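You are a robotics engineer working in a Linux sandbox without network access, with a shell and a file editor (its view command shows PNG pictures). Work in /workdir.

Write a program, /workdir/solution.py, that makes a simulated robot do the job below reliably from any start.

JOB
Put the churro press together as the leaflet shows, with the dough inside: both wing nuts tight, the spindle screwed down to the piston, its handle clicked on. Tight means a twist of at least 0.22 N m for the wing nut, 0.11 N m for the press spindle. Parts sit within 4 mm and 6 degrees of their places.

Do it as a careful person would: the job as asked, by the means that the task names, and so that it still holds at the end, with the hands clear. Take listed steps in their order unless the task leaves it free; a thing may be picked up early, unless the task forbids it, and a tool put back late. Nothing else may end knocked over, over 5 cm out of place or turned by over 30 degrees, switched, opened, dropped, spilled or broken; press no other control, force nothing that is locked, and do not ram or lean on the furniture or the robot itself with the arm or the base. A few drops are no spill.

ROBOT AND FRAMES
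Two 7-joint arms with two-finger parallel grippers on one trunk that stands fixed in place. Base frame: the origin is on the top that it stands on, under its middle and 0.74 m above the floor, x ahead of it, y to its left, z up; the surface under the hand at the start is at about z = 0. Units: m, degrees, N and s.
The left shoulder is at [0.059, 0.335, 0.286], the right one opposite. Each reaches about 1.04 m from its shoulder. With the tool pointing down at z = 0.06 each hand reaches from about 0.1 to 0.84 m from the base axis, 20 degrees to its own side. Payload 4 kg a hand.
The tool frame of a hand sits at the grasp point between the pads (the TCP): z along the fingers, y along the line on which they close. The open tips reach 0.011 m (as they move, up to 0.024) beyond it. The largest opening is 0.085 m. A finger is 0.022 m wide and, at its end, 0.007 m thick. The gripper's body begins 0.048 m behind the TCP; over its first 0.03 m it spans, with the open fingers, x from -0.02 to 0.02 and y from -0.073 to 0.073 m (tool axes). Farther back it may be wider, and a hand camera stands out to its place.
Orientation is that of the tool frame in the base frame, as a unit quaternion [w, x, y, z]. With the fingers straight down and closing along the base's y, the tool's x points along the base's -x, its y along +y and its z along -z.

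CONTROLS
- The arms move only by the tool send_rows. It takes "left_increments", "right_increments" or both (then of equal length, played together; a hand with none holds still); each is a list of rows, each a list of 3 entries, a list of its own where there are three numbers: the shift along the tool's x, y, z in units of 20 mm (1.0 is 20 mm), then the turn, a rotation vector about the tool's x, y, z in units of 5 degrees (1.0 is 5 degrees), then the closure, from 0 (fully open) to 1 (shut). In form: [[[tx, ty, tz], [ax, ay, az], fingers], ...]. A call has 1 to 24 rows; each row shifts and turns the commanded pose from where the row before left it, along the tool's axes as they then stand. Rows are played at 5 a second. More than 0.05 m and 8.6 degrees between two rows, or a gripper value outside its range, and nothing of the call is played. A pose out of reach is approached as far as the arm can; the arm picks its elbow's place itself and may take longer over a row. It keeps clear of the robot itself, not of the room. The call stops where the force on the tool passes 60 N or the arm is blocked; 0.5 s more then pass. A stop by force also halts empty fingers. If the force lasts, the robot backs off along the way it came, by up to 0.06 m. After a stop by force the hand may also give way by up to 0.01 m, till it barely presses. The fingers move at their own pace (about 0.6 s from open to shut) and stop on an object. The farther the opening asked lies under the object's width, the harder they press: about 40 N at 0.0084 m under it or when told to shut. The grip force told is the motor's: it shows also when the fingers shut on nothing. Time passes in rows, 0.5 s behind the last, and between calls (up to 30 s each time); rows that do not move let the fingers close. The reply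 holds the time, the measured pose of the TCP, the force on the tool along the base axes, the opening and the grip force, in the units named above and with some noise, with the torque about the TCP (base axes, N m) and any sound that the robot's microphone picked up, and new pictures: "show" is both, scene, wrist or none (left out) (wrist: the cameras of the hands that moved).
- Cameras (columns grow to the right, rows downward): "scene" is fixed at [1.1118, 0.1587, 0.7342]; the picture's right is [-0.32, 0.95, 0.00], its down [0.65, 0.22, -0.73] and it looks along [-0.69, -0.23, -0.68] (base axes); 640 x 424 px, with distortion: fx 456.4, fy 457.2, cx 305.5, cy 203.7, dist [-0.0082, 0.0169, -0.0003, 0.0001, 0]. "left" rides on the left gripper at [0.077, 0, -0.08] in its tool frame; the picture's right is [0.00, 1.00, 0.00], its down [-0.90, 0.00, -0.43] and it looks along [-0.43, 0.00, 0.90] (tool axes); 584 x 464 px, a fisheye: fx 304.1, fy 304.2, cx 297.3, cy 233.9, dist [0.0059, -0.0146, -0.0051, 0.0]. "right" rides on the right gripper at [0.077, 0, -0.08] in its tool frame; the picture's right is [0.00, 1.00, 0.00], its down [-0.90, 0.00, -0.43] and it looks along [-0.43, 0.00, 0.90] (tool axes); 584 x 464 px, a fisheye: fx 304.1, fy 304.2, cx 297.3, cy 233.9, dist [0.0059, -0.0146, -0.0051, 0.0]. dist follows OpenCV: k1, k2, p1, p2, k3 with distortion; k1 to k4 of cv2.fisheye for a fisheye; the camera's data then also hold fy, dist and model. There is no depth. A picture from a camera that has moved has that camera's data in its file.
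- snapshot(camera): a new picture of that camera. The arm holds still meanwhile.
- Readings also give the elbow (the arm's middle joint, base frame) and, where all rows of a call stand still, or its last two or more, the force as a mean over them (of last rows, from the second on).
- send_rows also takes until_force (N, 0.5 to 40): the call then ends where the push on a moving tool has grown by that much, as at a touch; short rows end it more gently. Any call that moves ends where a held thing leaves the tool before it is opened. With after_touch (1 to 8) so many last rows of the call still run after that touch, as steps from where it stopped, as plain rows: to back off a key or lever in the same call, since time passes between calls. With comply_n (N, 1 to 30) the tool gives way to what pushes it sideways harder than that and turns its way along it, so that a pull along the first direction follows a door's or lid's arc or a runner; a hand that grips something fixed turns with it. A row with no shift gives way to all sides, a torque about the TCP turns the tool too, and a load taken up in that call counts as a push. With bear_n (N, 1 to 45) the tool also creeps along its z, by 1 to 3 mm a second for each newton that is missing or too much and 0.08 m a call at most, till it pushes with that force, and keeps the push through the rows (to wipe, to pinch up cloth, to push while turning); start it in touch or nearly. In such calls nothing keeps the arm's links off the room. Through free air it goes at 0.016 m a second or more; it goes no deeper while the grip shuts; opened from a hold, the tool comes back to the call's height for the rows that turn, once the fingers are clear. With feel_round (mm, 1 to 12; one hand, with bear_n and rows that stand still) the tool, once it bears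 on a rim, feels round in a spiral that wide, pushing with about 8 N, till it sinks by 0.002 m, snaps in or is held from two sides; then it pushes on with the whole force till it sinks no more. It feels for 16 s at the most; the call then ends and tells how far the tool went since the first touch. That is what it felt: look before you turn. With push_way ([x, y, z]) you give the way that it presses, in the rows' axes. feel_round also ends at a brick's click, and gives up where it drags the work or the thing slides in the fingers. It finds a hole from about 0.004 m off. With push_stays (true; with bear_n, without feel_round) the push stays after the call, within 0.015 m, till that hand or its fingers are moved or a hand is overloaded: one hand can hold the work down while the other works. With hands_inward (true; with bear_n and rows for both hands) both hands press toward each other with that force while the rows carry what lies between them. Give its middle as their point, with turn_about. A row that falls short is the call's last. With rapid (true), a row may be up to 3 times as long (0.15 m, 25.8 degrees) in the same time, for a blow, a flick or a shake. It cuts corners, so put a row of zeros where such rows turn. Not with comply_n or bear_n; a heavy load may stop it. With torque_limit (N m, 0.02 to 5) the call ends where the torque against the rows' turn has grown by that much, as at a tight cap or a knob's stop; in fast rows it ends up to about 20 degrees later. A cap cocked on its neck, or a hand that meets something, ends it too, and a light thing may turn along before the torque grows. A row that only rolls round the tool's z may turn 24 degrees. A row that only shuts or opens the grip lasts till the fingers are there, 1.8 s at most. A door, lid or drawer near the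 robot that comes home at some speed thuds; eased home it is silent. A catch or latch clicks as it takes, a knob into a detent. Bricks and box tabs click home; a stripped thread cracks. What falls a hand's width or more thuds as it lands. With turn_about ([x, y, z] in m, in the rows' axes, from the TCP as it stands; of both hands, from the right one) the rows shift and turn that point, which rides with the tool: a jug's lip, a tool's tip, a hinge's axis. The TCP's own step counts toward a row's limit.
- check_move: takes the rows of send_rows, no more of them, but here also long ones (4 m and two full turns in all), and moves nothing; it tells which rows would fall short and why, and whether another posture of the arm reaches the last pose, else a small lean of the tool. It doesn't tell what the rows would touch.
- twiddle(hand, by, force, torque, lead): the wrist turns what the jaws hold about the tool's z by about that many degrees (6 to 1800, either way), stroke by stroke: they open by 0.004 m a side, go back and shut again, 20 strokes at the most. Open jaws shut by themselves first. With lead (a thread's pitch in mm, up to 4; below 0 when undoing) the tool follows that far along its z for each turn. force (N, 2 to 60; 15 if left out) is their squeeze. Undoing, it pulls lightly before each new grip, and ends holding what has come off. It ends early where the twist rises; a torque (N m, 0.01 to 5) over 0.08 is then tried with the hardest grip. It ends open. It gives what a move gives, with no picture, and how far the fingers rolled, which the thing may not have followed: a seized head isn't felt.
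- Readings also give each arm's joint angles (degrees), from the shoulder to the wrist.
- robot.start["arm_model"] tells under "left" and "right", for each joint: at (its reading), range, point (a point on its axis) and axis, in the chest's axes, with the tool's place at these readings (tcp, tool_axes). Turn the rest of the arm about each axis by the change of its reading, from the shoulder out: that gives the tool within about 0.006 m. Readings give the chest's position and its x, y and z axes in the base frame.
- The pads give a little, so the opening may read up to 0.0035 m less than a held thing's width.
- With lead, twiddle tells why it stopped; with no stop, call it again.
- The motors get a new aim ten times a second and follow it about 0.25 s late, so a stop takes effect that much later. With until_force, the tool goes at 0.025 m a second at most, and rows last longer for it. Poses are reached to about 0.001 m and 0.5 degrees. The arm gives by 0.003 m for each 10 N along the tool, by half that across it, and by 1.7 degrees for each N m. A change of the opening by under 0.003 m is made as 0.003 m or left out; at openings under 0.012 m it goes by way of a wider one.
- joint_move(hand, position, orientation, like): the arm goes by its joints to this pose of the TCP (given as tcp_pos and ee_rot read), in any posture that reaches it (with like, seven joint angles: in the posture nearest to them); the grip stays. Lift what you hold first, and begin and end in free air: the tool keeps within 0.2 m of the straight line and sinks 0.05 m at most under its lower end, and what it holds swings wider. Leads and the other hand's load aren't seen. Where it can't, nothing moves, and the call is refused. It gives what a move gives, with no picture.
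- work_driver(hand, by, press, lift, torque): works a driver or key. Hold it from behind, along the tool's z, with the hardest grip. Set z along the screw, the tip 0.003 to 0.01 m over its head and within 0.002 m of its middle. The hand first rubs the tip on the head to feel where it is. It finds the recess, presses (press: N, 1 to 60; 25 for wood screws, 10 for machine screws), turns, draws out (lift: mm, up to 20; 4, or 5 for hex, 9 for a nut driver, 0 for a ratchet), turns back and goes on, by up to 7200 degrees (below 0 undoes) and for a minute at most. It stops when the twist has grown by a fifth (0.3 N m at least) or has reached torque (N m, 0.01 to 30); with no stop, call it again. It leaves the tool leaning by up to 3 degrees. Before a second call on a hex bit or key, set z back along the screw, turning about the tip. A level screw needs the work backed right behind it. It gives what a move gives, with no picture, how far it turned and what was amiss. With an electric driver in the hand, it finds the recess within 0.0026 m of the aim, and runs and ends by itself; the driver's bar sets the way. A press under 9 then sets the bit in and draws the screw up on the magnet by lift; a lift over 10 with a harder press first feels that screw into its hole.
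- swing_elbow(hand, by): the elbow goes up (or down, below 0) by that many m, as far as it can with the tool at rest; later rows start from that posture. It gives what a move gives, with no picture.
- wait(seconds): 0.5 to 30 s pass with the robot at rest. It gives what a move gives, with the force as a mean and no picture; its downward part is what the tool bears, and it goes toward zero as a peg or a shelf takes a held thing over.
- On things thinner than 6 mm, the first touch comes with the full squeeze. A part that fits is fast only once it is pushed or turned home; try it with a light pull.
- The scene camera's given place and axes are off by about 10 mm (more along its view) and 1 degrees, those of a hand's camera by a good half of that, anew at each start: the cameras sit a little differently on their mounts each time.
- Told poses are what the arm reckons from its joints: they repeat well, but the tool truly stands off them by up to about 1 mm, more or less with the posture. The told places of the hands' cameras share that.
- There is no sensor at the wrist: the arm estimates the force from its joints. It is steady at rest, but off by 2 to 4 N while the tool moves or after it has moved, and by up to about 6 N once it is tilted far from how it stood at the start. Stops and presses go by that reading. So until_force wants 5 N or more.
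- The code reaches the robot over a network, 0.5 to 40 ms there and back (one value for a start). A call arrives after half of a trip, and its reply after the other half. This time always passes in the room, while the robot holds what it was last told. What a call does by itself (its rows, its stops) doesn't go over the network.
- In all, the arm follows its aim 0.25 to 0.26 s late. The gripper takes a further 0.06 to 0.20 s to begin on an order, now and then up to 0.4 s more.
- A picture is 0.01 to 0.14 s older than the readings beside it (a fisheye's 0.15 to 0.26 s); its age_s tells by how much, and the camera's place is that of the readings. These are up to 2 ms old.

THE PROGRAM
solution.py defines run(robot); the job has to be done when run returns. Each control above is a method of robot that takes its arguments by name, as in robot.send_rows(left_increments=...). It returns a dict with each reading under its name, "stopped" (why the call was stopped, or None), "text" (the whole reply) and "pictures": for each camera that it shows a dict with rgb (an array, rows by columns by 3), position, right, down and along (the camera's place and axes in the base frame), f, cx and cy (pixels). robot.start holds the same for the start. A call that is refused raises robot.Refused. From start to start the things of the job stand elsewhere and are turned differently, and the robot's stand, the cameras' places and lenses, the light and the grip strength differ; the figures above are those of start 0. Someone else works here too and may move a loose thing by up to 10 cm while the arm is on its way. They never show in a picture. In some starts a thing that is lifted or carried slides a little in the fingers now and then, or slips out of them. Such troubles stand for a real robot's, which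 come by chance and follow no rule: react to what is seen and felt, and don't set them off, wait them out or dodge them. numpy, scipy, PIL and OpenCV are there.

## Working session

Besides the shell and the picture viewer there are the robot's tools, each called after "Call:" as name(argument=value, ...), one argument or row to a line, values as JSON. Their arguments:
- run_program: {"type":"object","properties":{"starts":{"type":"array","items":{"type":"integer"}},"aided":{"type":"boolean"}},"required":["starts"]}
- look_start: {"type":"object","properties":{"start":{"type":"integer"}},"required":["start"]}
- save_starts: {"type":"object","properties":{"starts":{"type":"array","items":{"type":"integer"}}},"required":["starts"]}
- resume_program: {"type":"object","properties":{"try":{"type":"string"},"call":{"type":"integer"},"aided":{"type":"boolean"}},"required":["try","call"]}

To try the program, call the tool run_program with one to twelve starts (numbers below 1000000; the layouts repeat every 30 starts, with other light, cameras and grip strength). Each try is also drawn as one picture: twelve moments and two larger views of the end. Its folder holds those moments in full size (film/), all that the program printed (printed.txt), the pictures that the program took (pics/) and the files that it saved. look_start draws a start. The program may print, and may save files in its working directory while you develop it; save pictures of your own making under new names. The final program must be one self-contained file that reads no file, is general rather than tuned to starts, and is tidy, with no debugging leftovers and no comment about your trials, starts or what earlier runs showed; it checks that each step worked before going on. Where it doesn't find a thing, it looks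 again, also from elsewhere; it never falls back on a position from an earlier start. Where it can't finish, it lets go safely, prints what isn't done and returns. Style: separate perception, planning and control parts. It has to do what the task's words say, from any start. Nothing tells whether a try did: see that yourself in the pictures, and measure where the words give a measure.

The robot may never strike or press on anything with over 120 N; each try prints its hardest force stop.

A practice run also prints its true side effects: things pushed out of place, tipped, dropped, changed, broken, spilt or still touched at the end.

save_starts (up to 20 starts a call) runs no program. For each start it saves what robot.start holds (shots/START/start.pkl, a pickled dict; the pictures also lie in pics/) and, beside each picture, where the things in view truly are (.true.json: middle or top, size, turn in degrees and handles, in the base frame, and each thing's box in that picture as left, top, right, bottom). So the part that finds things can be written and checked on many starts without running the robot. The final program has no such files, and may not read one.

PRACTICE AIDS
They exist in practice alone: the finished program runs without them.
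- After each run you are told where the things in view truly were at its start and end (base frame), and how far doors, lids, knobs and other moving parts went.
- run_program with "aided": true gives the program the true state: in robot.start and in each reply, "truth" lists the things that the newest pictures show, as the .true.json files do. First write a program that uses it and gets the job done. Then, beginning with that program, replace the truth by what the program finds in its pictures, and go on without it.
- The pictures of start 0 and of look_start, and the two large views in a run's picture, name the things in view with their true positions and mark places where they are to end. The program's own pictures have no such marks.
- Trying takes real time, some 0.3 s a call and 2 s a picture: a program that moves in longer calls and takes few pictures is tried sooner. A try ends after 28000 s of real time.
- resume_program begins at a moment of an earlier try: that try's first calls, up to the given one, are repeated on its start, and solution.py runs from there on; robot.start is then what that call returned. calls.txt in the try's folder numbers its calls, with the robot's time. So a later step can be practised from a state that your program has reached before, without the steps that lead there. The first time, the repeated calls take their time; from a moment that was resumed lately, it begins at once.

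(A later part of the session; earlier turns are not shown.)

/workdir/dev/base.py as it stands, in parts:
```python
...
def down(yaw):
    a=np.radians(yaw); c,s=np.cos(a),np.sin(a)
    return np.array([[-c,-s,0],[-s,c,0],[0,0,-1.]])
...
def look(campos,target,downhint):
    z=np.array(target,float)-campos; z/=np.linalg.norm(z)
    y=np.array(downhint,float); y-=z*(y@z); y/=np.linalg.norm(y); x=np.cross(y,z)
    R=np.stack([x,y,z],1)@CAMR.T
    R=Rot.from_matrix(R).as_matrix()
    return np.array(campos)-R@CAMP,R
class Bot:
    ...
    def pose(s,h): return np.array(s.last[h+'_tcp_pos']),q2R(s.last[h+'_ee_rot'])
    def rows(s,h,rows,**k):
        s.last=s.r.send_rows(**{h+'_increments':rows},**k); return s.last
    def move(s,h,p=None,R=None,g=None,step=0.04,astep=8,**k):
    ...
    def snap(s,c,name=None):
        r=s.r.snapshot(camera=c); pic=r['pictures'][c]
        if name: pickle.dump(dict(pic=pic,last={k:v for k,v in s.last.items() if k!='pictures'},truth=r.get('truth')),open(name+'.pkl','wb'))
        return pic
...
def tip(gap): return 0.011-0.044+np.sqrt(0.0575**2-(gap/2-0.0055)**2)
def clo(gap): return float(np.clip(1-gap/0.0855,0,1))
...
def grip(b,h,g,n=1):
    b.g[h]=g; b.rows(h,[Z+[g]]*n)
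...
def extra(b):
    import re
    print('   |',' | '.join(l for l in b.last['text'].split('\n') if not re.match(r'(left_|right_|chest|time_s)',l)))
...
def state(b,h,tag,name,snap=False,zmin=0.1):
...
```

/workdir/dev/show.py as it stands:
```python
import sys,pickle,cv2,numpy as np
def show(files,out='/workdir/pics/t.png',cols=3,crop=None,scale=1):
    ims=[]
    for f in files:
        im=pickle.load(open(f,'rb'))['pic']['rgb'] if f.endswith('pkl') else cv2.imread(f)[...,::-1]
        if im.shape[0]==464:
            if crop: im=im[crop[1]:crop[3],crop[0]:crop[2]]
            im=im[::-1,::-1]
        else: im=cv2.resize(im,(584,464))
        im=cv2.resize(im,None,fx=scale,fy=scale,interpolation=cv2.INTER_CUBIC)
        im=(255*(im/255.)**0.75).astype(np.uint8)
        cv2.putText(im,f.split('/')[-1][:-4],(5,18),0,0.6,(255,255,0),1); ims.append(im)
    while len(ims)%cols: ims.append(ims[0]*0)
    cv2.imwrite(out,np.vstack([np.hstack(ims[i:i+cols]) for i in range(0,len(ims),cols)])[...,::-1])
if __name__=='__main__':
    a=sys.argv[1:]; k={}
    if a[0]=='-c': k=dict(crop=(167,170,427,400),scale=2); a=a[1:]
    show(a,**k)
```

View /workdir/pics/t.png

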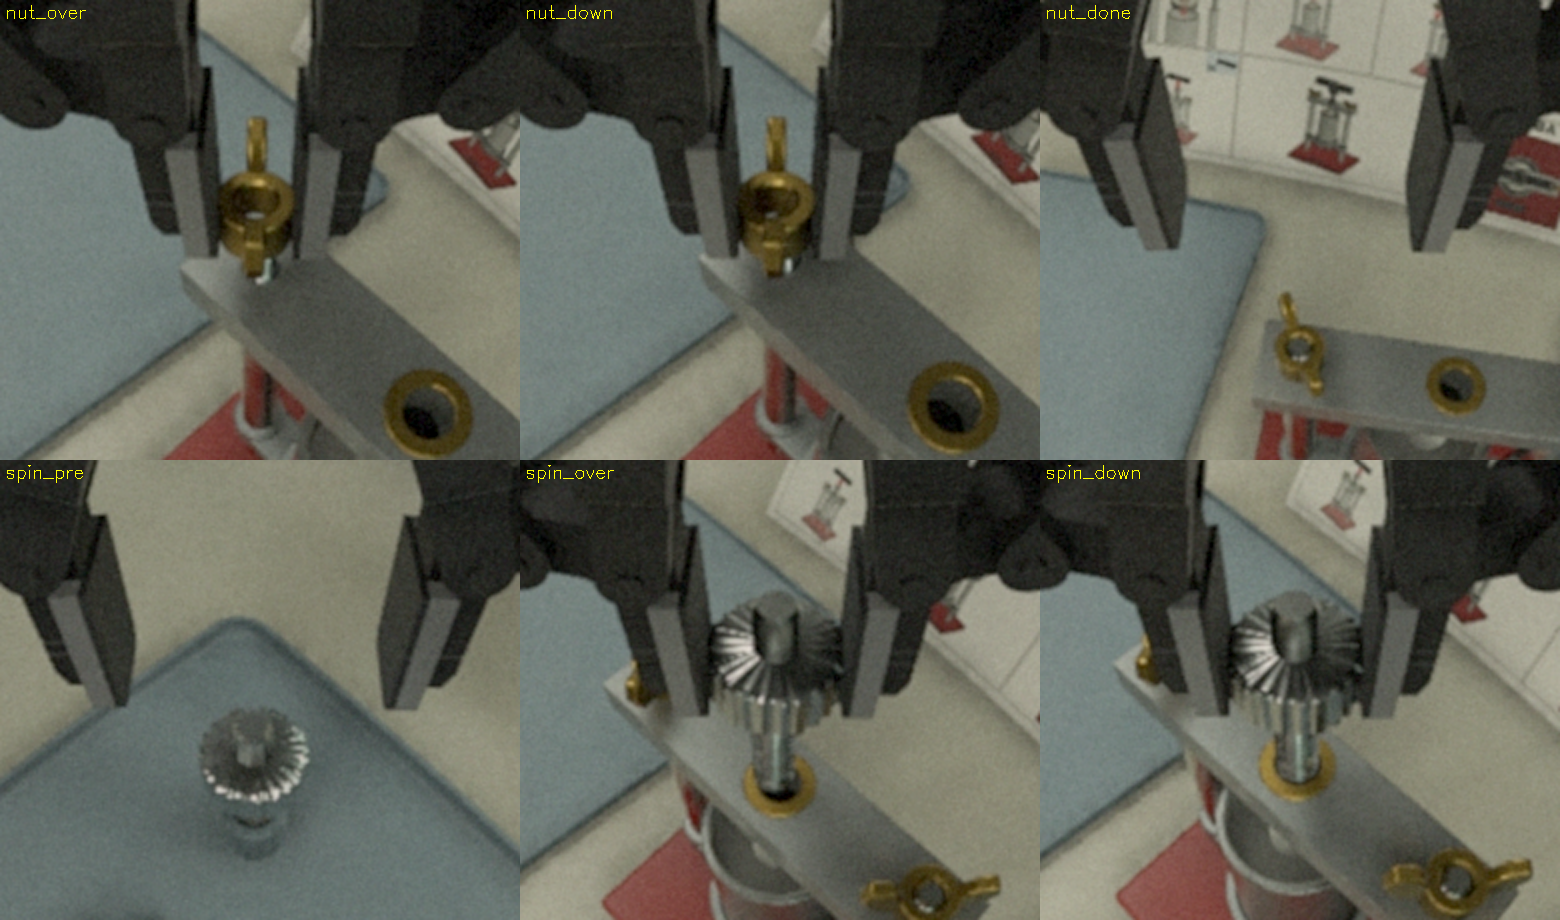

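```bash
cd /workdir; cat > dev/e11.py <<'EOF'
def run(robot):
    b=Bot(robot); h='left'; b.g[h]=1; hit=False
    robot.snapshot(camera=h)
    def z():
        return [t for t in b.last['truth'] if 'spindle' in t['name']][0]['foot_top_z'][0]
    for k in range(30):
        if k==0 or z()>0.1775:
            b.rows(h,[[[0,0,0.002/0.02/16],[0,0,4.5],1]]*8,torque_limit=0.6); state(b,h,f'turn {k}','spindle|piston')
            if b.last['stopped']: break
        else:
            for i in range(12):
                b.rows(h,[[[0,0,0.002/0.02/48],[0,0,1.5],1]]*2+[Z+[1]]*2); t=state(b,h,'step','spindle|piston')
                if t>0.5: hit=True; break
        if hit: break
        grip(b,h,clo(0.045)); b.rows(h,[[[0,0,0],[0,0,-4.5],clo(0.045)]]*8); grip(b,h,1); state(b,h,'regrip','spindle')
    grip(b,h,clo(0.045)); state(b,h,'open','spindle|piston|stand|bar',True)
EOF
cat dev/base.py dev/e11.py > solution.py
```

```text
(no output)
```

Call:
resume_program(
  try="runs/015_start3",
  call=357,
  aided=true,
)

```text
start 3: the program ran to its end; ended at 624 s after 68 calls; force stops 0; side effects: none; picture: runs/016_start3/film.png
truly, at the start (base frame, m): churro press stand middle [0.541, 0.035, 0.103], turned 96.0 degrees; star nozzle middle [0.6, -0.17, 0.014], turned 90.0 degrees; press barrel middle [0.45, -0.285, 0.048], turned 90.0 degrees; churro dough plug middle [0.6, -0.285, 0.027], turned 90.0 degrees; press piston middle [0.45, -0.17, 0.028], turned 90.0 degrees; press crossbar middle [0.54, 0.256, 0.011], turned 88.0 degrees; wing nut middle [0.624, 0.219, 0.014], turned 88.0 degrees; wing nut middle [0.627, 0.319, 0.014], turned 88.0 degrees; press spindle middle [0.453, 0.354, 0.04], turned 88.0 degrees; press handle middle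 [0.455, 0.244, 0.014], turned 88.0 degrees; churro press tray middle [0.525, -0.23, 0.006], turned 90.0 degrees; churro press tray middle [0.531, 0.281, 0.013], turned 88.0 degrees; leaflet middle [0.226, -0.044, 0.133], turned 90.0 degrees
truly, at the end (base frame, m): churro press stand middle [0.541, 0.034, 0.103], turned 96.0 degrees; press barrel middle [0.542, 0.034, 0.111], turned 91.0 degrees; press piston middle [0.543, 0.034, 0.152], turned 91.0 degrees; press crossbar middle [0.542, 0.035, 0.185], turned 96.0 degrees; wing nut middle [0.535, 0.089, 0.202], turned 143.0 degrees; wing nut middle [0.547, -0.02, 0.202], turned 34.0 degrees; press spindle middle [0.542, 0.035, 0.212], turned -177.0 degrees; press handle middle [0.455, 0.244, 0.014], turned 88.0 degrees; churro press tray middle [0.531, 0.281, 0.013], turned 88.0 degrees; leaflet middle [0.226, -0.044, 0.133], turned 90.0 degrees; churro press tray middle [0.525, -0.23, 0.006], turned 90.0 degrees
1, 1.4] T 0.02 gap 0.0293  piston [0.543, 0.034] 91.0 0 [0.128, 0.176] pindle [0.542, 0.035] -116.0 0 [0.176, 0.248]  []
step 110.0 [0.542, 0.0344, 0.2475] J7 56.7 F [-1.2, -2.1, 0.7] T 0.08 gap 0.0293  piston [0.543, 0.034] 91.0 0 [0.128, 0.176] pindle [0.542, 0.035] -131.0 0 [0.176, 0.248]  []
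step 94.9 [0.5418, 0.0344, 0.2474] J7 70.8 F [-3.6, 0.0, 2.0] T 0.13 gap 0.0293  piston [0.543, 0.034] 91.0 0 [0.128, 0.176] pindle [0.542, 0.035] -146.0 0 [0.176, 0.248]  []
step 80.2 [0.5418, 0.0343, 0.2474] J7 83.8 F [-3.8, -2.1, 1.2] T 0.13 gap 0.0293  piston [0.543, 0.034] 91.0 0 [0.128, 0.176] pindle [0.542, 0.035] -160.0 0 [0.176, 0.248]  []
step 65.3 [0.5417, 0.0346, 0.2473] J7 97.8 F [-4.6, -0.6, -0.4] T 0.25 gap 0.0293  piston [0.543, 0.034] 91.0 0 [0.128, 0.176] pindle [0.542, 0.035] -173.0 0 [0.176, 0.248]  []
step 50.6 [0.5426, 0.0361, 0.2473] J7 110.8 F [-2.2, 1.4, 1.0] T 0.5 gap 0.0297  piston [0.543, 0.034] 91.0 0 [0.128, 0.176] pindle [0.542, 0.035] -177.0 0 [0.176, 0.248]  []
regrip -129.7 [0.5421, 0.0355, 0.2482] J7 -51.6 F [-2.8, 1.9, 0.8] T 0.1 gap 0.0297  pindle [0.542, 0.035] -177.0 0 [0.176, 0.248]  []
step -144.0 [0.5425, 0.0354, 0.248] J7 -38.9 F [-1.8, 0.5, -0.3] T 0.44 gap 0.0293  piston [0.543, 0.034] 91.0 0 [0.128, 0.176] pindle [0.542, 0.035] -177.0 0 [0.176, 0.248]  []
step -159.6 [0.543, 0.0351, 0.248] J7 -24.0 F [-1.0, 1.1, -0.9] T 0.24 gap 0.0293  piston [0.543, 0.034] 91.0 0 [0.128, 0.176] pindle [0.542, 0.035] -177.0 0 [0.176, 0.248]  []
step -174.2 [0.5432, 0.0348, 0.248] J7 -11.0 F [-0.9, -0.6, 0.5] T 0.35 gap 0.0297  piston [0.543, 0.034] 91.0 0 [0.128, 0.176] pindle [0.542, 0.035] -177.0 0 [0.176, 0.248]  []
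step 170.6 [0.543, 0.0346, 0.2477] J7 2.5 F [-1.5, -0.2, 0.7] T 0.45 gap 0.0293  piston [0.543, 0.034] 91.0 0 [0.128, 0.176] pindle [0.542, 0.035] -177.0 0 [0.176, 0.248]  []
step 155.5 [0.543, 0.0341, 0.2476] J7 16.7 F [0.1, -0.2, 0.8] T 0.19 gap 0.0293  piston [0.543, 0.034] 91.0 0 [0.128, 0.176] pindle [0.542, 0.035] -177.0 0 [0.176, 0.248]  []
step 140.6 [0.5424, 0.0344, 0.2476] J7 30.1 F [-0.8, -2.7, 2.1] T 0.53 gap 0.0297  piston [0.543, 0.034] 91.0 0 [0.128, 0.176] pindle [0.542, 0.035] -177.0 0 [0.176, 0.248]  []
open 140.1 [0.543, 0.0354, 0.2479] J7 30.6 F [0.0, -0.5, 2.2] T 0.09 gap 0.0444   stand [0.541, 0.034] 96.0 0 [0.0, 0.205] barrel [0.542, 0.034] 91.0 0 [0.067, 0.155] piston [0.543, 0.034] 91.0 0 [0.128, 0.176] ossbar [0.542, 0.035] 96.0 0 [0.178, 0.192] pindle [0.542, 0.035] -177.0 0 [0.176, 0.248]  []
```

```bash
cd /workdir; cut -c1-250 runs/016_start3/printed.txt | sed -e 's/\[0.54[0-9]*, 0.03[0-9]*\]//g' | head -70; tail -n 3 runs/016_start3/calls.txt
```

```text
turn 0 49.8 [0.5416, 0.0346, 0.2556] J7 70.3 F [-6.4, -0.4, -2.5] T 0.11 gap 0.0297  piston  91.0 0 [0.128, 0.176] pindle  3.0 0 [0.185, 0.257]  []
regrip -129.8 [0.5423, 0.0356, 0.2561] J7 -52.2 F [-2.1, 2.0, -0.5] T -0.03 gap 0.0297  pindle  2.0 0 [0.185, 0.257]  []
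turn 1 49.8 [0.5414, 0.034, 0.2551] J7 70.1 F [-7.1, 0.8, -0.4] T 0.07 gap 0.0297  piston  91.0 0 [0.128, 0.176] pindle  -178.0 0 [0.185, 0.256]  []
regrip -129.9 [0.5423, 0.0355, 0.2555] J7 -52.0 F [-1.5, 0.3, 0.7] T 0.07 gap 0.0297  pindle  -179.0 0 [0.185, 0.256]  []
turn 2 49.7 [0.5412, 0.034, 0.2546] J7 70.1 F [-7.4, -0.6, -1.2] T 0.14 gap 0.0297  piston  91.0 0 [0.128, 0.176] pindle  0.0 0 [0.184, 0.256]  []
regrip -129.6 [0.542, 0.0352, 0.2542] J7 -52.4 F [-1.6, -0.1, -0.3] T 0.08 gap 0.0293  pindle  -1.0 0 [0.184, 0.255]  []
turn 3 49.9 [0.5416, 0.0346, 0.2532] J7 70.0 F [-4.9, 0.0, 1.4] T 0.06 gap 0.0293  piston  91.0 0 [0.128, 0.176] pindle  178.0 0 [0.183, 0.255]  []
regrip -129.8 [0.5422, 0.0354, 0.253] J7 -52.0 F [-2.3, 2.5, -0.5] T 0.05 gap 0.0293  pindle  177.0 0 [0.183, 0.255]  []
turn 4 49.5 [0.5415, 0.0342, 0.252] J7 70.1 F [-7.7, 0.4, -0.7] T 0.02 gap 0.0293  piston  91.0 0 [0.128, 0.176] pindle  -4.0 0 [0.182, 0.254]  []
regrip -129.6 [0.5422, 0.0355, 0.2527] J7 -52.3 F [-3.3, 1.1, 0.7] T -0.03 gap 0.0293  pindle  -5.0 0 [0.182, 0.254]  []
turn 5 49.9 [0.5415, 0.0341, 0.2519] J7 69.7 F [-7.6, -0.8, -0.2] T 0.05 gap 0.0293  piston  91.0 0 [0.128, 0.176] pindle  174.0 0 [0.181, 0.253]  []
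regrip -129.6 [0.5424, 0.0353, 0.2515] J7 -52.4 F [-3.0, 2.1, -0.7] T 0.03 gap 0.0288  pindle  174.0 0 [0.181, 0.253]  []
turn 6 49.8 [0.5415, 0.034, 0.2509] J7 69.6 F [-7.8, -0.7, 0.1] T 0.04 gap 0.0288  piston  91.0 0 [0.128, 0.176] pindle  -7.0 0 [0.18, 0.252]  []
regrip -129.8 [0.5424, 0.0354, 0.2509] J7 -52.3 F [-2.3, 2.2, 0.2] T 0.09 gap 0.0293  pindle  -7.0 0 [0.18, 0.252]  []
turn 7 49.5 [0.5414, 0.034, 0.2501] J7 69.8 F [-8.8, -1.8, -0.8] T 0.16 gap 0.0293  piston  91.0 0 [0.128, 0.176] pindle  172.0 0 [0.18, 0.251]  []
regrip -129.8 [0.5425, 0.0355, 0.2496] J7 -52.2 F [-2.0, 1.3, -0.3] T 0.24 gap 0.0293  pindle  172.0 0 [0.179, 0.251]  []
turn 8 49.7 [0.5413, 0.0342, 0.2487] J7 69.4 F [-7.4, -2.2, -0.9] T 0.12 gap 0.0293  piston  91.0 0 [0.128, 0.176] pindle  -9.0 0 [0.179, 0.25]  []
regrip -129.4 [0.5425, 0.0352, 0.2492] J7 -52.5 F [-3.0, 1.5, 1.0] T -0.01 gap 0.0293  pindle  -9.0 0 [0.179, 0.25]  []
turn 9 49.7 [0.5413, 0.0343, 0.2483] J7 69.4 F [-6.7, 0.3, -0.3] T 0.2 gap 0.0293  piston  91.0 0 [0.128, 0.176] pindle  171.0 0 [0.178, 0.25]  []
regrip -129.9 [0.5419, 0.0352, 0.2484] J7 -52.0 F [-2.6, 3.1, 0.2] T 0.07 gap 0.0293  pindle  170.0 0 [0.178, 0.25]  []
turn 10 49.7 [0.5415, 0.0345, 0.2474] J7 69.2 F [-6.0, -0.8, 0.9] T 0.09 gap 0.0293  piston  91.0 0 [0.128, 0.176] pindle  -10.0 0 [0.177, 0.249]  []
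regrip -129.7 [0.5421, 0.0354, 0.2483] J7 -52.5 F [-3.2, 3.0, -0.3] T 0.01 gap 0.0293  pindle  -11.0 0 [0.177, 0.249]  []
step -144.5 [0.5422, 0.0352, 0.2482] J7 -39.0 F [-3.1, 1.6, 0.3] T 0.18 gap 0.0293  piston  91.0 0 [0.128, 0.176] pindle  -25.0 0 [0.177, 0.249]  []
step -159.7 [0.5423, 0.0351, 0.2481] J7 -24.9 F [-3.4, 1.3, 0.1] T 0.02 gap 0.0293  piston  91.0 0 [0.128, 0.176] pindle  -41.0 0 [0.177, 0.249]  []
step -175.0 [0.5424, 0.035, 0.2481] J7 -11.3 F [-1.2, 1.2, 0.8] T 0.06 gap 0.0293  piston  91.0 0 [0.128, 0.176] pindle  -56.0 0 [0.177, 0.249]  []
step 170.0 [0.5424, 0.0349, 0.248] J7 2.9 F [-2.1, -2.3, -0.3] T 0.04 gap 0.0293  piston  91.0 0 [0.128, 0.176] pindle  -71.0 0 [0.177, 0.248]  []
step 155.0 [0.5423, 0.0348, 0.2477] J7 16.0 F [-2.2, -2.1, -0.3] T 0.11 gap 0.0293  piston  91.0 0 [0.128, 0.176] pindle  -86.0 0 [0.177, 0.248]  []
step 140.1 [0.5422, 0.0346, 0.2476] J7 30.2 F [-0.2, -1.1, -0.7] T 0.08 gap 0.0293  piston  91.0 0 [0.128, 0.176] pindle  -101.0 0 [0.177, 0.248]  []
step 124.9 [0.5421, 0.0345, 0.2476] J7 43.6 F [-3.0, -3.1, 1.4] T 0.02 gap 0.0293  piston  91.0 0 [0.128, 0.176] pindle  -116.0 0 [0.176, 0.248]  []
step 110.0 [0.542, 0.0344, 0.2475] J7 56.7 F [-1.2, -2.1, 0.7] T 0.08 gap 0.0293  piston  91.0 0 [0.128, 0.176] pindle  -131.0 0 [0.176, 0.248]  []
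step 94.9 [0.5418, 0.0344, 0.2474] J7 70.8 F [-3.6, 0.0, 2.0] T 0.13 gap 0.0293  piston  91.0 0 [0.128, 0.176] pindle  -146.0 0 [0.176, 0.248]  []
step 80.2 [0.5418, 0.0343, 0.2474] J7 83.8 F [-3.8, -2.1, 1.2] T 0.13 gap 0.0293  piston  91.0 0 [0.128, 0.176] pindle  -160.0 0 [0.176, 0.248]  []
step 65.3 [0.5417, 0.0346, 0.2473] J7 97.8 F [-4.6, -0.6, -0.4] T 0.25 gap 0.0293  piston  91.0 0 [0.128, 0.176] pindle  -173.0 0 [0.176, 0.248]  []
step 50.6 [0.5426, 0.0361, 0.2473] J7 110.8 F [-2.2, 1.4, 1.0] T 0.5 gap 0.0297  piston  91.0 0 [0.128, 0.176] pindle  -177.0 0 [0.176, 0.248]  []
regrip -129.7 [0.5421, 0.0355, 0.2482] J7 -51.6 F [-2.8, 1.9, 0.8] T 0.1 gap 0.0297  pindle  -177.0 0 [0.176, 0.248]  []
step -144.0 [0.5425, 0.0354, 0.248] J7 -38.9 F [-1.8, 0.5, -0.3] T 0.44 gap 0.0293  piston  91.0 0 [0.128, 0.176] pindle  -177.0 0 [0.176, 0.248]  []
step -159.6 [0.543, 0.0351, 0.248] J7 -24.0 F [-1.0, 1.1, -0.9] T 0.24 gap 0.0293  piston  91.0 0 [0.128, 0.176] pindle  -177.0 0 [0.176, 0.248]  []
step -174.2 [0.5432, 0.0348, 0.248] J7 -11.0 F [-0.9, -0.6, 0.5] T 0.35 gap 0.0297  piston  91.0 0 [0.128, 0.176] pindle  -177.0 0 [0.176, 0.248]  []
step 170.6 [0.543, 0.0346, 0.2477] J7 2.5 F [-1.5, -0.2, 0.7] T 0.45 gap 0.0293  piston  91.0 0 [0.128, 0.176] pindle  -177.0 0 [0.176, 0.248]  []
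step 155.5 [0.543, 0.0341, 0.2476] J7 16.7 F [0.1, -0.2, 0.8] T 0.19 gap 0.0293  piston  91.0 0 [0.128, 0.176] pindle  -177.0 0 [0.176, 0.248]  []
step 140.6 [0.5424, 0.0344, 0.2476] J7 30.1 F [-0.8, -2.7, 2.1] T 0.53 gap 0.0297  piston  91.0 0 [0.128, 0.176] pindle  -177.0 0 [0.176, 0.248]  []
open 140.1 [0.543, 0.0354, 0.2479] J7 30.6 F [0.0, -0.5, 2.2] T 0.09 gap 0.0444   stand  96.0 0 [0.0, 0.205] barrel  91.0 0 [0.067, 0.155] piston  91.0 0 [0.128, 0.176] ossbar  96.0 0 [0.178, 0.
423 623.1 s send_rows
424 624.0 s send_rows
425 624.0 s snapshot
```

```bash
cd /workdir; cat > dev/e12.py <<'EOF'
def run(robot):
    b=Bot(robot); h='left'; b.g[h]=clo(0.045)
    S=np.array([0.5422,0.0351]); p,R=b.pose(h)
    b.move(h,[*S,0.30],R,g=0)
    for i,(a,el) in enumerate(((140,75),(185,75))):
        d=np.array([-np.cos(np.radians(a)),-np.sin(np.radians(a)),0]); c=np.array([*S,0.248])+0.115*(d*np.cos(np.radians(el))+[0,0,np.sin(np.radians(el))])
        p,R=look(c+[0,0,0.012],np.array([*S,0.248])+d*0.03,-d)
        p[2]=max(p[2],0.275)
        b.move(h,p,R); b.rows(h,[Z+[0]]*2); b.snap(h,f'pin{i}')
    R=down(140); b.move(h,[*S,0.31],R)
    xy=(0.4562,0.2436); R=down(88.3); off=0.002+tip(0.024)
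    b.move(h,[*xy,0.31],R,g=clo(0.045)); b.move(h,[*xy,0.07],R); b.snap(h,'han_pre')
    b.move(h,[*xy,0.004+off],R); grip(b,h,1); state(b,h,'grip','handle',True,0)
    b.move(h,[*xy,0.27+off],R); b.snap(h,'han_held'); R=down(95.5)
    b.move(h,[*S,0.27+off],R); b.move(h,[*S,0.254+off],R); state(b,h,'over','handle',True); b.snap(h,'han_over')
    b.move(h,[*S,0.228+off],R,step=0.003,until_force=6); state(b,h,'down','handle|spindle'); extra(b); b.snap(h,'han_down')
    for k in range(14):
        b.rows(h,[[[0,0,0.05],[0,0,0],1]]*1+[Z+[1]]*2); state(b,h,'push','handle|spindle'); extra(b)
        if b.last['left_contact_force'][2]>48 or 'click' in b.last['text']: break
    b.snap(h,'han_pushed')
EOF
cat dev/base.py dev/e12.py > solution.py
```

```text
(no output)
```

Call:
resume_program(
  try="runs/016_start3",
  call=425,
  aided=true,
)

```text
start 3: the program ran to its end; ended at 663 s after 37 calls; force stops 0; side effects: cp handle is still touched; picture: runs/017_start3/film.png
truly, at the start (base frame, m): churro press stand middle [0.541, 0.035, 0.103], turned 96.0 degrees; star nozzle middle [0.6, -0.17, 0.014], turned 90.0 degrees; press barrel middle [0.45, -0.285, 0.048], turned 90.0 degrees; churro dough plug middle [0.6, -0.285, 0.027], turned 90.0 degrees; press piston middle [0.45, -0.17, 0.028], turned 90.0 degrees; press crossbar middle [0.54, 0.256, 0.011], turned 88.0 degrees; wing nut middle [0.624, 0.219, 0.014], turned 88.0 degrees; wing nut middle [0.627, 0.319, 0.014], turned 88.0 degrees; press spindle middle [0.453, 0.354, 0.04], turned 88.0 degrees; press handle middle [0.455, 0.244, 0.014], turned 88.0 degrees; churro press tray middle [0.525, -0.23, 0.006], turned 90.0 degrees; churro press tray middle [0.531, 0.281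, 0.013], turned 88.0 degrees; leaflet middle [0.226, -0.044, 0.133], turned 90.0 degrees
truly, at the end (base frame, m): churro press stand middle [0.541, 0.034, 0.103], turned 96.0 degrees; press barrel middle [0.542, 0.034, 0.111], turned 91.0 degrees; press piston middle [0.543, 0.034, 0.152], turned 91.0 degrees; press crossbar middle [0.542, 0.035, 0.185], turned 96.0 degrees; wing nut middle [0.535, 0.089, 0.202], turned 143.0 degrees; wing nut middle [0.547, -0.02, 0.202], turned 34.0 degrees; press spindle middle [0.542, 0.035, 0.212], turned -177.0 degrees; press handle middle [0.542, 0.035, 0.246], turned 96.0 degrees; churro press tray middle [0.531, 0.281, 0.013], turned 88.0 degrees; churro press tray middle [0.525, -0.23, 0.006], turned 90.0 degrees; leaflet middle [0.226, -0.044, 0.133], turned 90.0 degrees
w a turn about the tool's z of: [120.0, -270.0]
push 95.4 [0.542, 0.035, 0.2636] J7 70.8 F [-3.1, -0.8, 8.5] T 0.14 gap 0.024  pindle [0.542, 0.035] -177.0 0 [0.176, 0.248] handle [0.542, 0.035] 96.0 0 [0.237, 0.257]  []
   | left joints allow a turn about the tool's z of: [120.0, -270.0]
push 95.4 [0.542, 0.035, 0.2635] J7 70.8 F [-3.5, -0.7, 10.1] T 0.13 gap 0.024  pindle [0.542, 0.035] -177.0 0 [0.176, 0.248] handle [0.542, 0.035] 96.0 0 [0.237, 0.257]  []
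   | left joints allow a turn about the tool's z of: [120.0, -270.0]
push 95.4 [0.5421, 0.035, 0.2635] J7 70.8 F [-3.9, -0.4, 11.6] T 0.14 gap 0.024  pindle [0.542, 0.035] -177.0 0 [0.176, 0.248] handle [0.542, 0.035] 96.0 0 [0.237, 0.257]  []
   | left joints allow a turn about the tool's z of: [120.0, -270.0]
push 95.4 [0.5421, 0.035, 0.2634] J7 70.8 F [-4.3, -0.2, 13.1] T 0.15 gap 0.024  pindle [0.542, 0.035] -177.0 0 [0.176, 0.248] handle [0.542, 0.035] 96.0 0 [0.237, 0.257]  []
   | left joints allow a turn about the tool's z of: [120.0, -270.0]
push 95.4 [0.5421, 0.035, 0.2633] J7 70.8 F [-4.9, 0.0, 14.4] T 0.13 gap 0.024  pindle [0.542, 0.035] -177.0 0 [0.176, 0.248] handle [0.542, 0.035] 96.0 0 [0.237, 0.257]  []
   | left joints allow a turn about the tool's z of: [120.0, -270.0]
push 95.4 [0.5419, 0.0347, 0.2625] J7 70.8 F [-4.4, -0.3, 14.4] T 0.14 gap 0.024  pindle [0.542, 0.035] -177.0 0 [0.176, 0.248] handle [0.542, 0.035] 96.0 0 [0.236, 0.256]  []
   | left joints allow a turn about the tool's z of: [120.0, -270.0] | heard: snap
push 95.4 [0.5419, 0.0347, 0.2625] J7 70.8 F [-4.7, -0.1, 15.9] T 0.14 gap 0.024  pindle [0.542, 0.035] -177.0 0 [0.176, 0.248] handle [0.542, 0.035] 96.0 0 [0.236, 0.256]  []
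   | left joints allow a turn about the tool's z of: [120.0, -270.0]
push 95.4 [0.5419, 0.0347, 0.2625] J7 70.8 F [-5.1, 0.1, 17.5] T 0.15 gap 0.024  pindle [0.542, 0.035] -177.0 0 [0.176, 0.248] handle [0.542, 0.035] 96.0 0 [0.236, 0.256]  []
   | left joints allow a turn about the tool's z of: [120.0, -270.0]
push 95.4 [0.5419, 0.0347, 0.2625] J7 70.8 F [-5.4, 0.3, 18.9] T 0.16 gap 0.024  pindle [0.542, 0.035] -177.0 0 [0.176, 0.248] handle [0.542, 0.035] 96.0 0 [0.236, 0.256]  []
   | left joints allow a turn about the tool's z of: [120.0, -270.0]
push 95.4 [0.5419, 0.0347, 0.2625] J7 70.9 F [-5.8, 0.5, 20.3] T 0.16 gap 0.024  pindle [0.542, 0.035] -177.0 0 [0.176, 0.248] handle [0.542, 0.035] 96.0 0 [0.236, 0.256]  []
   | left joints allow a turn about the tool's z of: [120.0, -270.0]
```

```bash
cd /workdir; cut -c1-250 runs/017_start3/printed.txt | sed -e 's/\[0.54[0-9]*, 0.03[0-9]*\]//g' | head -40; tail -n 3 runs/017_start3/calls.txt; cd runs/017_start3; python3 ../../dev/show.py -c pin0.pkl pin1.pkl han_pre.pkl han_over.pkl han_down.pkl han_pushed.pkl
```

```text
grip 88.1 [0.4564, 0.2433, 0.0307] J7 114.4 F [-1.4, -1.5, -0.6] T 0.07 gap 0.024  handle [0.456, 0.244] 88.0 1 [0.004, 0.024]  []
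over 95.4 [0.5417, 0.0359, 0.2805] J7 70.4 F [0.3, 0.2, 0.4] T -0.05 gap 0.024  handle  96.0 1 [0.254, 0.274]  []
stopped stopped in row 8 (left hand): the force on the tool changed by as much as was asked; the commanded pose now lies on the row's line, as far along as the tool got
down 95.5 [0.5419, 0.035, 0.2637] J7 70.6 F [-0.8, -0.2, 1.3] T 0.15 gap 0.024  pindle  -177.0 0 [0.176, 0.248] handle  96.0 0 [0.237, 0.257] stopped in row 8 (left hand): the force on the tool changed by as much []
   | left joints allow a turn about the tool's z of: [120.0, -260.0] | stopped in row 8 (left hand): the force on the tool changed by as much as was asked; the commanded pose now lies on the row's line, as far along as the tool got
push 95.5 [0.542, 0.035, 0.2637] J7 70.7 F [-1.6, -1.5, 2.5] T 0.15 gap 0.024  pindle  -177.0 0 [0.176, 0.248] handle  96.0 0 [0.237, 0.257]  []
   | left joints allow a turn about the tool's z of: [120.0, -260.0]
push 95.5 [0.542, 0.035, 0.2637] J7 70.7 F [-2.1, -1.1, 4.1] T 0.14 gap 0.024  pindle  -177.0 0 [0.176, 0.248] handle  96.0 0 [0.237, 0.257]  []
   | left joints allow a turn about the tool's z of: [120.0, -260.0]
push 95.5 [0.542, 0.035, 0.2636] J7 70.7 F [-2.4, -1.1, 5.5] T 0.14 gap 0.024  pindle  -177.0 0 [0.176, 0.248] handle  96.0 0 [0.237, 0.257]  []
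   | left joints allow a turn about the tool's z of: [120.0, -260.0]
push 95.4 [0.542, 0.035, 0.2636] J7 70.8 F [-2.8, -0.9, 7.1] T 0.14 gap 0.024  pindle  -177.0 0 [0.176, 0.248] handle  96.0 0 [0.237, 0.257]  []
   | left joints allow a turn about the tool's z of: [120.0, -270.0]
push 95.4 [0.542, 0.035, 0.2636] J7 70.8 F [-3.1, -0.8, 8.5] T 0.14 gap 0.024  pindle  -177.0 0 [0.176, 0.248] handle  96.0 0 [0.237, 0.257]  []
   | left joints allow a turn about the tool's z of: [120.0, -270.0]
push 95.4 [0.542, 0.035, 0.2635] J7 70.8 F [-3.5, -0.7, 10.1] T 0.13 gap 0.024  pindle  -177.0 0 [0.176, 0.248] handle  96.0 0 [0.237, 0.257]  []
   | left joints allow a turn about the tool's z of: [120.0, -270.0]
push 95.4 [0.5421, 0.035, 0.2635] J7 70.8 F [-3.9, -0.4, 11.6] T 0.14 gap 0.024  pindle  -177.0 0 [0.176, 0.248] handle  96.0 0 [0.237, 0.257]  []
   | left joints allow a turn about the tool's z of: [120.0, -270.0]
push 95.4 [0.5421, 0.035, 0.2634] J7 70.8 F [-4.3, -0.2, 13.1] T 0.15 gap 0.024  pindle  -177.0 0 [0.176, 0.248] handle  96.0 0 [0.237, 0.257]  []
   | left joints allow a turn about the tool's z of: [120.0, -270.0]
push 95.4 [0.5421, 0.035, 0.2633] J7 70.8 F [-4.9, 0.0, 14.4] T 0.13 gap 0.024  pindle  -177.0 0 [0.176, 0.248] handle  96.0 0 [0.237, 0.257]  []
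   | left joints allow a turn about the tool's z of: [120.0, -270.0]
push 95.4 [0.5419, 0.0347, 0.2625] J7 70.8 F [-4.4, -0.3, 14.4] T 0.14 gap 0.024  pindle  -177.0 0 [0.176, 0.248] handle  96.0 0 [0.236, 0.256]  []
   | left joints allow a turn about the tool's z of: [120.0, -270.0] | heard: snap
push 95.4 [0.5419, 0.0347, 0.2625] J7 70.8 F [-4.7, -0.1, 15.9] T 0.14 gap 0.024  pindle  -177.0 0 [0.176, 0.248] handle  96.0 0 [0.236, 0.256]  []
   | left joints allow a turn about the tool's z of: [120.0, -270.0]
push 95.4 [0.5419, 0.0347, 0.2625] J7 70.8 F [-5.1, 0.1, 17.5] T 0.15 gap 0.024  pindle  -177.0 0 [0.176, 0.248] handle  96.0 0 [0.236, 0.256]  []
   | left joints allow a turn about the tool's z of: [120.0, -270.0]
push 95.4 [0.5419, 0.0347, 0.2625] J7 70.8 F [-5.4, 0.3, 18.9] T 0.16 gap 0.024  pindle  -177.0 0 [0.176, 0.248] handle  96.0 0 [0.236, 0.256]  []
   | left joints allow a turn about the tool's z of: [120.0, -270.0]
push 95.4 [0.5419, 0.0347, 0.2625] J7 70.9 F [-5.8, 0.5, 20.3] T 0.16 gap 0.024  pindle  -177.0 0 [0.176, 0.248] handle  96.0 0 [0.236, 0.256]  []
   | left joints allow a turn about the tool's z of: [120.0, -270.0]
460 661.7 s send_rows
461 662.8 s send_rows
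462 662.8 s snapshot
```

View /workdir/pics/t.png

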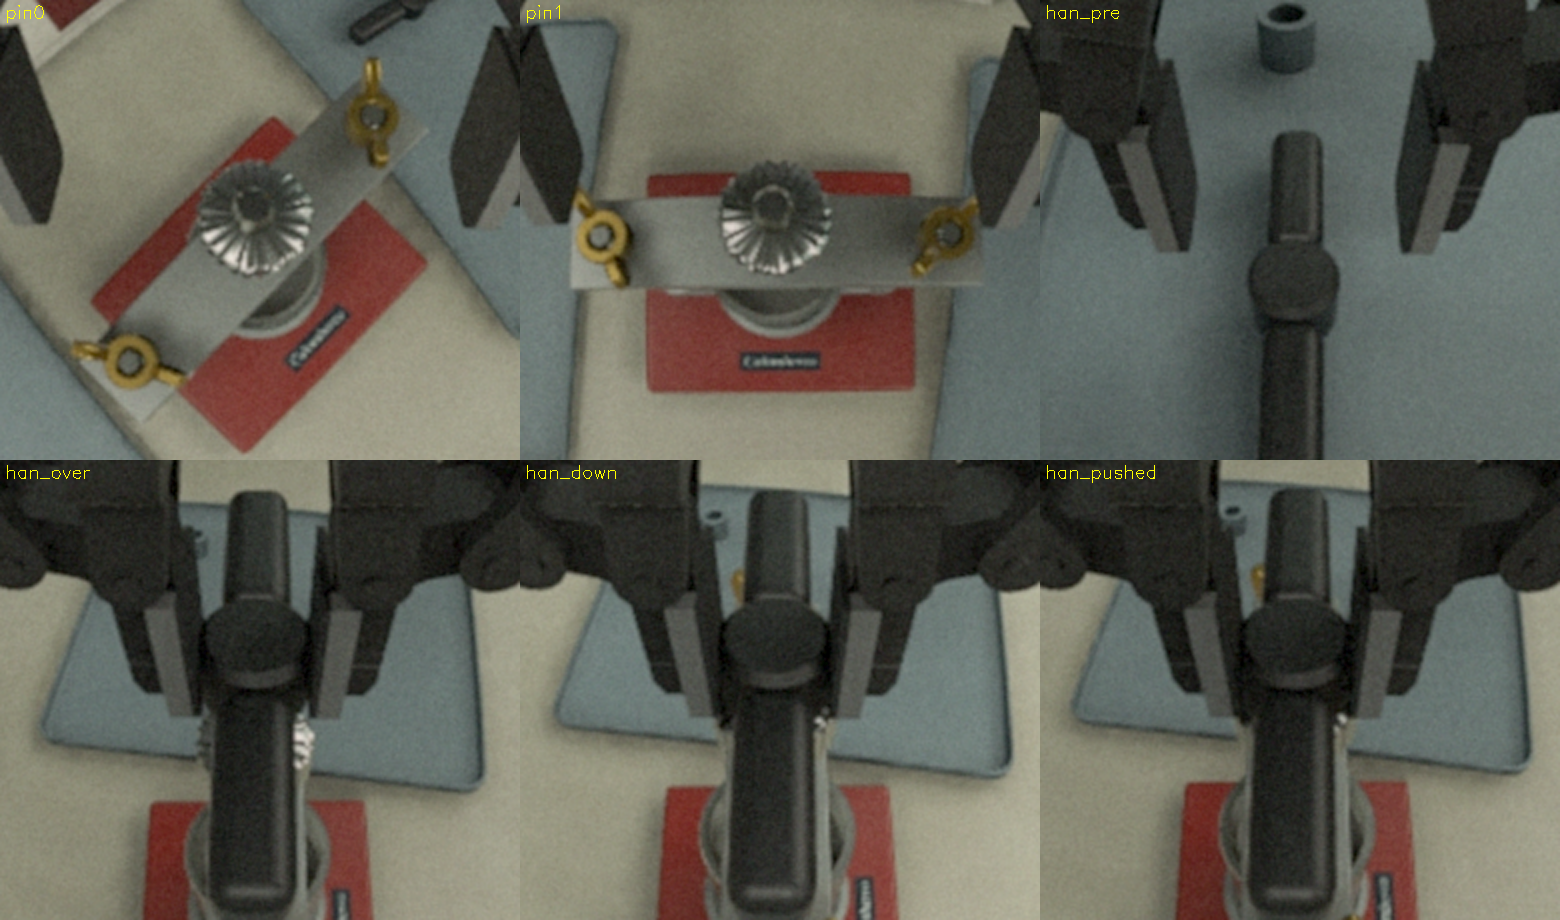

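```bash
cd /workdir; sed -n 424,448p runs/017_start3/calls.txt; cat > dev/e13.py <<'EOF'
def run(robot):
    b=Bot(robot); h='left'; b.g[h]=1
    S=np.array([0.5422,0.0351]); off=0.002+tip(0.024); R=down(95.5+22)
    P=S+[0.0012,0]
    b.move(h,[*P,0.254+off],R); state(b,h,'over','handle',True)
    b.move(h,[*P,0.228+off],R,step=0.003,until_force=6); state(b,h,'down','handle|spindle'); extra(b)
    if b.pose(h)[0][2]-off>0.24:
        b.rows(h,[Z+[1]]*3,bear_n=10,feel_round=4); state(b,h,'feel','handle'); extra(b)
    grip(b,h,clo(0.045)); state(b,h,'open','handle')
    b.move(h,[*S,0.30],R); grip(b,h,1); b.move(h,[*S,0.262+tip(0)],R)
    b.move(h,[*S,0.25+tip(0)],R,step=0.003,until_force=6); state(b,h,'touch','handle'); extra(b)
    for f in (12,20,30,45):
        b.rows(h,[Z+[1]]*4,bear_n=f); state(b,h,f'bear {f}','handle|spindle'); extra(b)
    b.move(h,[*S,0.30],R); state(b,h,'up','handle|spindle|stand'); grip(b,h,clo(0.045)); b.move(h,[*S,0.236+off+0.002],R); grip(b,h,1); state(b,h,'grip','handle')
    for k in range(3):
        b.rows(h,[[[0,0,-0.05],[0,0,0],1]]*1+[Z+[1]]*2); state(b,h,'pull','handle')
    b.rows(h,[[[0,0,0.15],[0,0,0],1]]*1+[Z+[1]]*2)
    b.rows(h,[[[0,0,0],[0,0,1],1]]*2+[Z+[1]]*2); state(b,h,'twist','handle|spindle')
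    grip(b,h,clo(0.045)); b.move(h,[*S,0.32],R)
    a=np.radians(95.5); P=S+0.055*np.array([np.cos(a),np.sin(a)])
    print(b.last['text'])
EOF
cat dev/base.py dev/e13.py > solution.py
```

```text
424 624.0 s send_rows
425 624.0 s snapshot
426 625.5 s send_rows
427 626.9 s send_rows
428 627.8 s send_rows
429 627.8 s snapshot
430 629.5 s send_rows
431 630.4 s send_rows
432 630.5 s snapshot
433 633.1 s send_rows
434 635.8 s send_rows
435 637.8 s send_rows
436 637.8 s snapshot
437 638.5 s send_rows
438 639.6 s send_rows
439 639.6 s snapshot
440 641.5 s send_rows
441 641.6 s snapshot
442 643.4 s send_rows
443 644.9 s send_rows
444 644.9 s snapshot
445 644.9 s snapshot
446 647.1 s send_rows
447 647.1 s snapshot
448 648.2 s send_rows
```

Call:
resume_program(
  try="runs/017_start3",
  call=445,
  aided=true,
)

```text
start 3: the program ran to its end; ended at 677 s after 24 calls; force stops 0; side effects: none; picture: runs/018_start3/film.png
truly, at the start (base frame, m): churro press stand middle [0.541, 0.035, 0.103], turned 96.0 degrees; star nozzle middle [0.6, -0.17, 0.014], turned 90.0 degrees; press barrel middle [0.45, -0.285, 0.048], turned 90.0 degrees; churro dough plug middle [0.6, -0.285, 0.027], turned 90.0 degrees; press piston middle [0.45, -0.17, 0.028], turned 90.0 degrees; press crossbar middle [0.54, 0.256, 0.011], turned 88.0 degrees; wing nut middle [0.624, 0.219, 0.014], turned 88.0 degrees; wing nut middle [0.627, 0.319, 0.014], turned 88.0 degrees; press spindle middle [0.453, 0.354, 0.04], turned 88.0 degrees; press handle middle [0.455, 0.244, 0.014], turned 88.0 degrees; churro press tray middle [0.525, -0.23, 0.006], turned 90.0 degrees; churro press tray middle [0.531, 0.281, 0.013], turned 88.0 degrees; leaflet middle [0.226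, -0.044, 0.133], turned 90.0 degrees
truly, at the end (base frame, m): churro press stand middle [0.541, 0.034, 0.103], turned 96.0 degrees; press barrel middle [0.542, 0.034, 0.111], turned 91.0 degrees; press piston middle [0.543, 0.034, 0.152], turned 91.0 degrees; press crossbar middle [0.542, 0.035, 0.185], turned 96.0 degrees; wing nut middle [0.535, 0.089, 0.202], turned 143.0 degrees; wing nut middle [0.547, -0.02, 0.202], turned 34.0 degrees; press spindle middle [0.542, 0.035, 0.212], turned -177.0 degrees; press handle middle [0.542, 0.035, 0.246], turned 118.0 degrees; churro press tray middle [0.525, -0.23, 0.006], turned 90.0 degrees; leaflet middle [0.226, -0.044, 0.133], turned 90.0 degrees; churro press tray middle [0.531, 0.281, 0.013], turned 88.0 degrees
turn about the tool's z of: [140.0, -240.0]
bear 20 117.3 [0.5423, 0.0347, 0.2798] J7 49.4 F [-4.1, 1.0, 19.5] T 0.22 gap 0.0  pindle [0.542, 0.035] -177.0 0 [0.176, 0.248] handle [0.542, 0.035] 118.0 0 [0.236, 0.256]  []
   | left joints allow a turn about the tool's z of: [140.0, -240.0] | heard: snap
bear 30 117.4 [0.5422, 0.0347, 0.2798] J7 49.4 F [-6.1, 1.7, 29.9] T 0.25 gap 0.0  pindle [0.542, 0.035] -177.0 0 [0.176, 0.248] handle [0.542, 0.035] 118.0 0 [0.236, 0.256]  []
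   | left joints allow a turn about the tool's z of: [140.0, -240.0]
bear 45 117.3 [0.5421, 0.0348, 0.2797] J7 49.4 F [-8.9, 2.7, 44.8] T 0.28 gap 0.0  pindle [0.542, 0.035] -177.0 0 [0.176, 0.248] handle [0.542, 0.035] 118.0 0 [0.236, 0.256]  []
   | left joints allow a turn about the tool's z of: [140.0, -240.0]
up 117.7 [0.542, 0.0346, 0.2799] J7 48.5 F [-4.9, 1.0, 16.6] T 0.1 gap 0.0   stand [0.541, 0.034] 96.0 0 [0.0, 0.205] pindle [0.542, 0.035] -177.0 0 [0.176, 0.248] handle [0.542, 0.035] 118.0 0 [0.236, 0.256]  []
grip 117.7 [0.5415, 0.0353, 0.256] J7 49.0 F [-3.2, 0.2, 0.7] T 0.16 gap 0.0297  handle [0.542, 0.035] 118.0 0 [0.236, 0.256]  []
pull 117.7 [0.5416, 0.0353, 0.256] J7 49.0 F [-3.7, 0.5, -0.7] T 0.14 gap 0.0297  handle [0.542, 0.035] 118.0 0 [0.236, 0.256]  []
pull 117.7 [0.5416, 0.0353, 0.256] J7 48.9 F [-3.4, 0.2, -2.3] T 0.14 gap 0.0297  handle [0.542, 0.035] 118.0 0 [0.236, 0.256]  []
pull 117.7 [0.5416, 0.0352, 0.256] J7 48.9 F [-3.2, 0.1, -4.0] T 0.15 gap 0.0297  handle [0.542, 0.035] 118.0 0 [0.236, 0.256]  []
twist 108.1 [0.5419, 0.0344, 0.256] J7 57.4 F [-3.6, -1.6, 0.3] T 0.4 gap 0.0293  pindle [0.542, 0.035] -177.0 0 [0.176, 0.248] handle [0.542, 0.035] 118.0 0 [0.236, 0.256]  []
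time_s: 677.0
left_tcp_pos: [0.5421, 0.0358, 0.3193]
left_ee_rot: [0.001, 0.854, -0.519, 0.001]
left_contact_force: [0.1, 0.8, -1.7]
left_torque: [-0.13, -0.07, 0.08]
left_finger_gap: 0.0451
left_grasp_force: 0.1
left_joint angles: [50.2, 40.0, 45.0, 53.9, -27.2, 94.8, 47.3]
left_elbow: [0.241, 0.124, 0.6049]
right_tcp_pos: [0.4495, -0.3004, 0.35]
right_ee_rot: [0.001, 0.001, 1.0, 0.001]
right_contact_force: [-1.0, -2.2, 0.5]
right_torque: [0.31, -0.12, 0.09]
right_finger_gap: 0.0352
right_grasp_force: 0.0
right_joint angles: [-44.2, 44.4, -101.8, 85.0, 44.4, 101.7, 129.2]
right_elbow: [0.2588, -0.541, 0.5912]
left joints allow a turn about the tool's z of: [140.0, -240.0]
chest position: [0.0001, -0.0001, 0.2858]
chest axes: [[1.0, 0.0, 0.0], [0.0, 1.0, 0.0], [0.0, 0.0, 1.0]]
```

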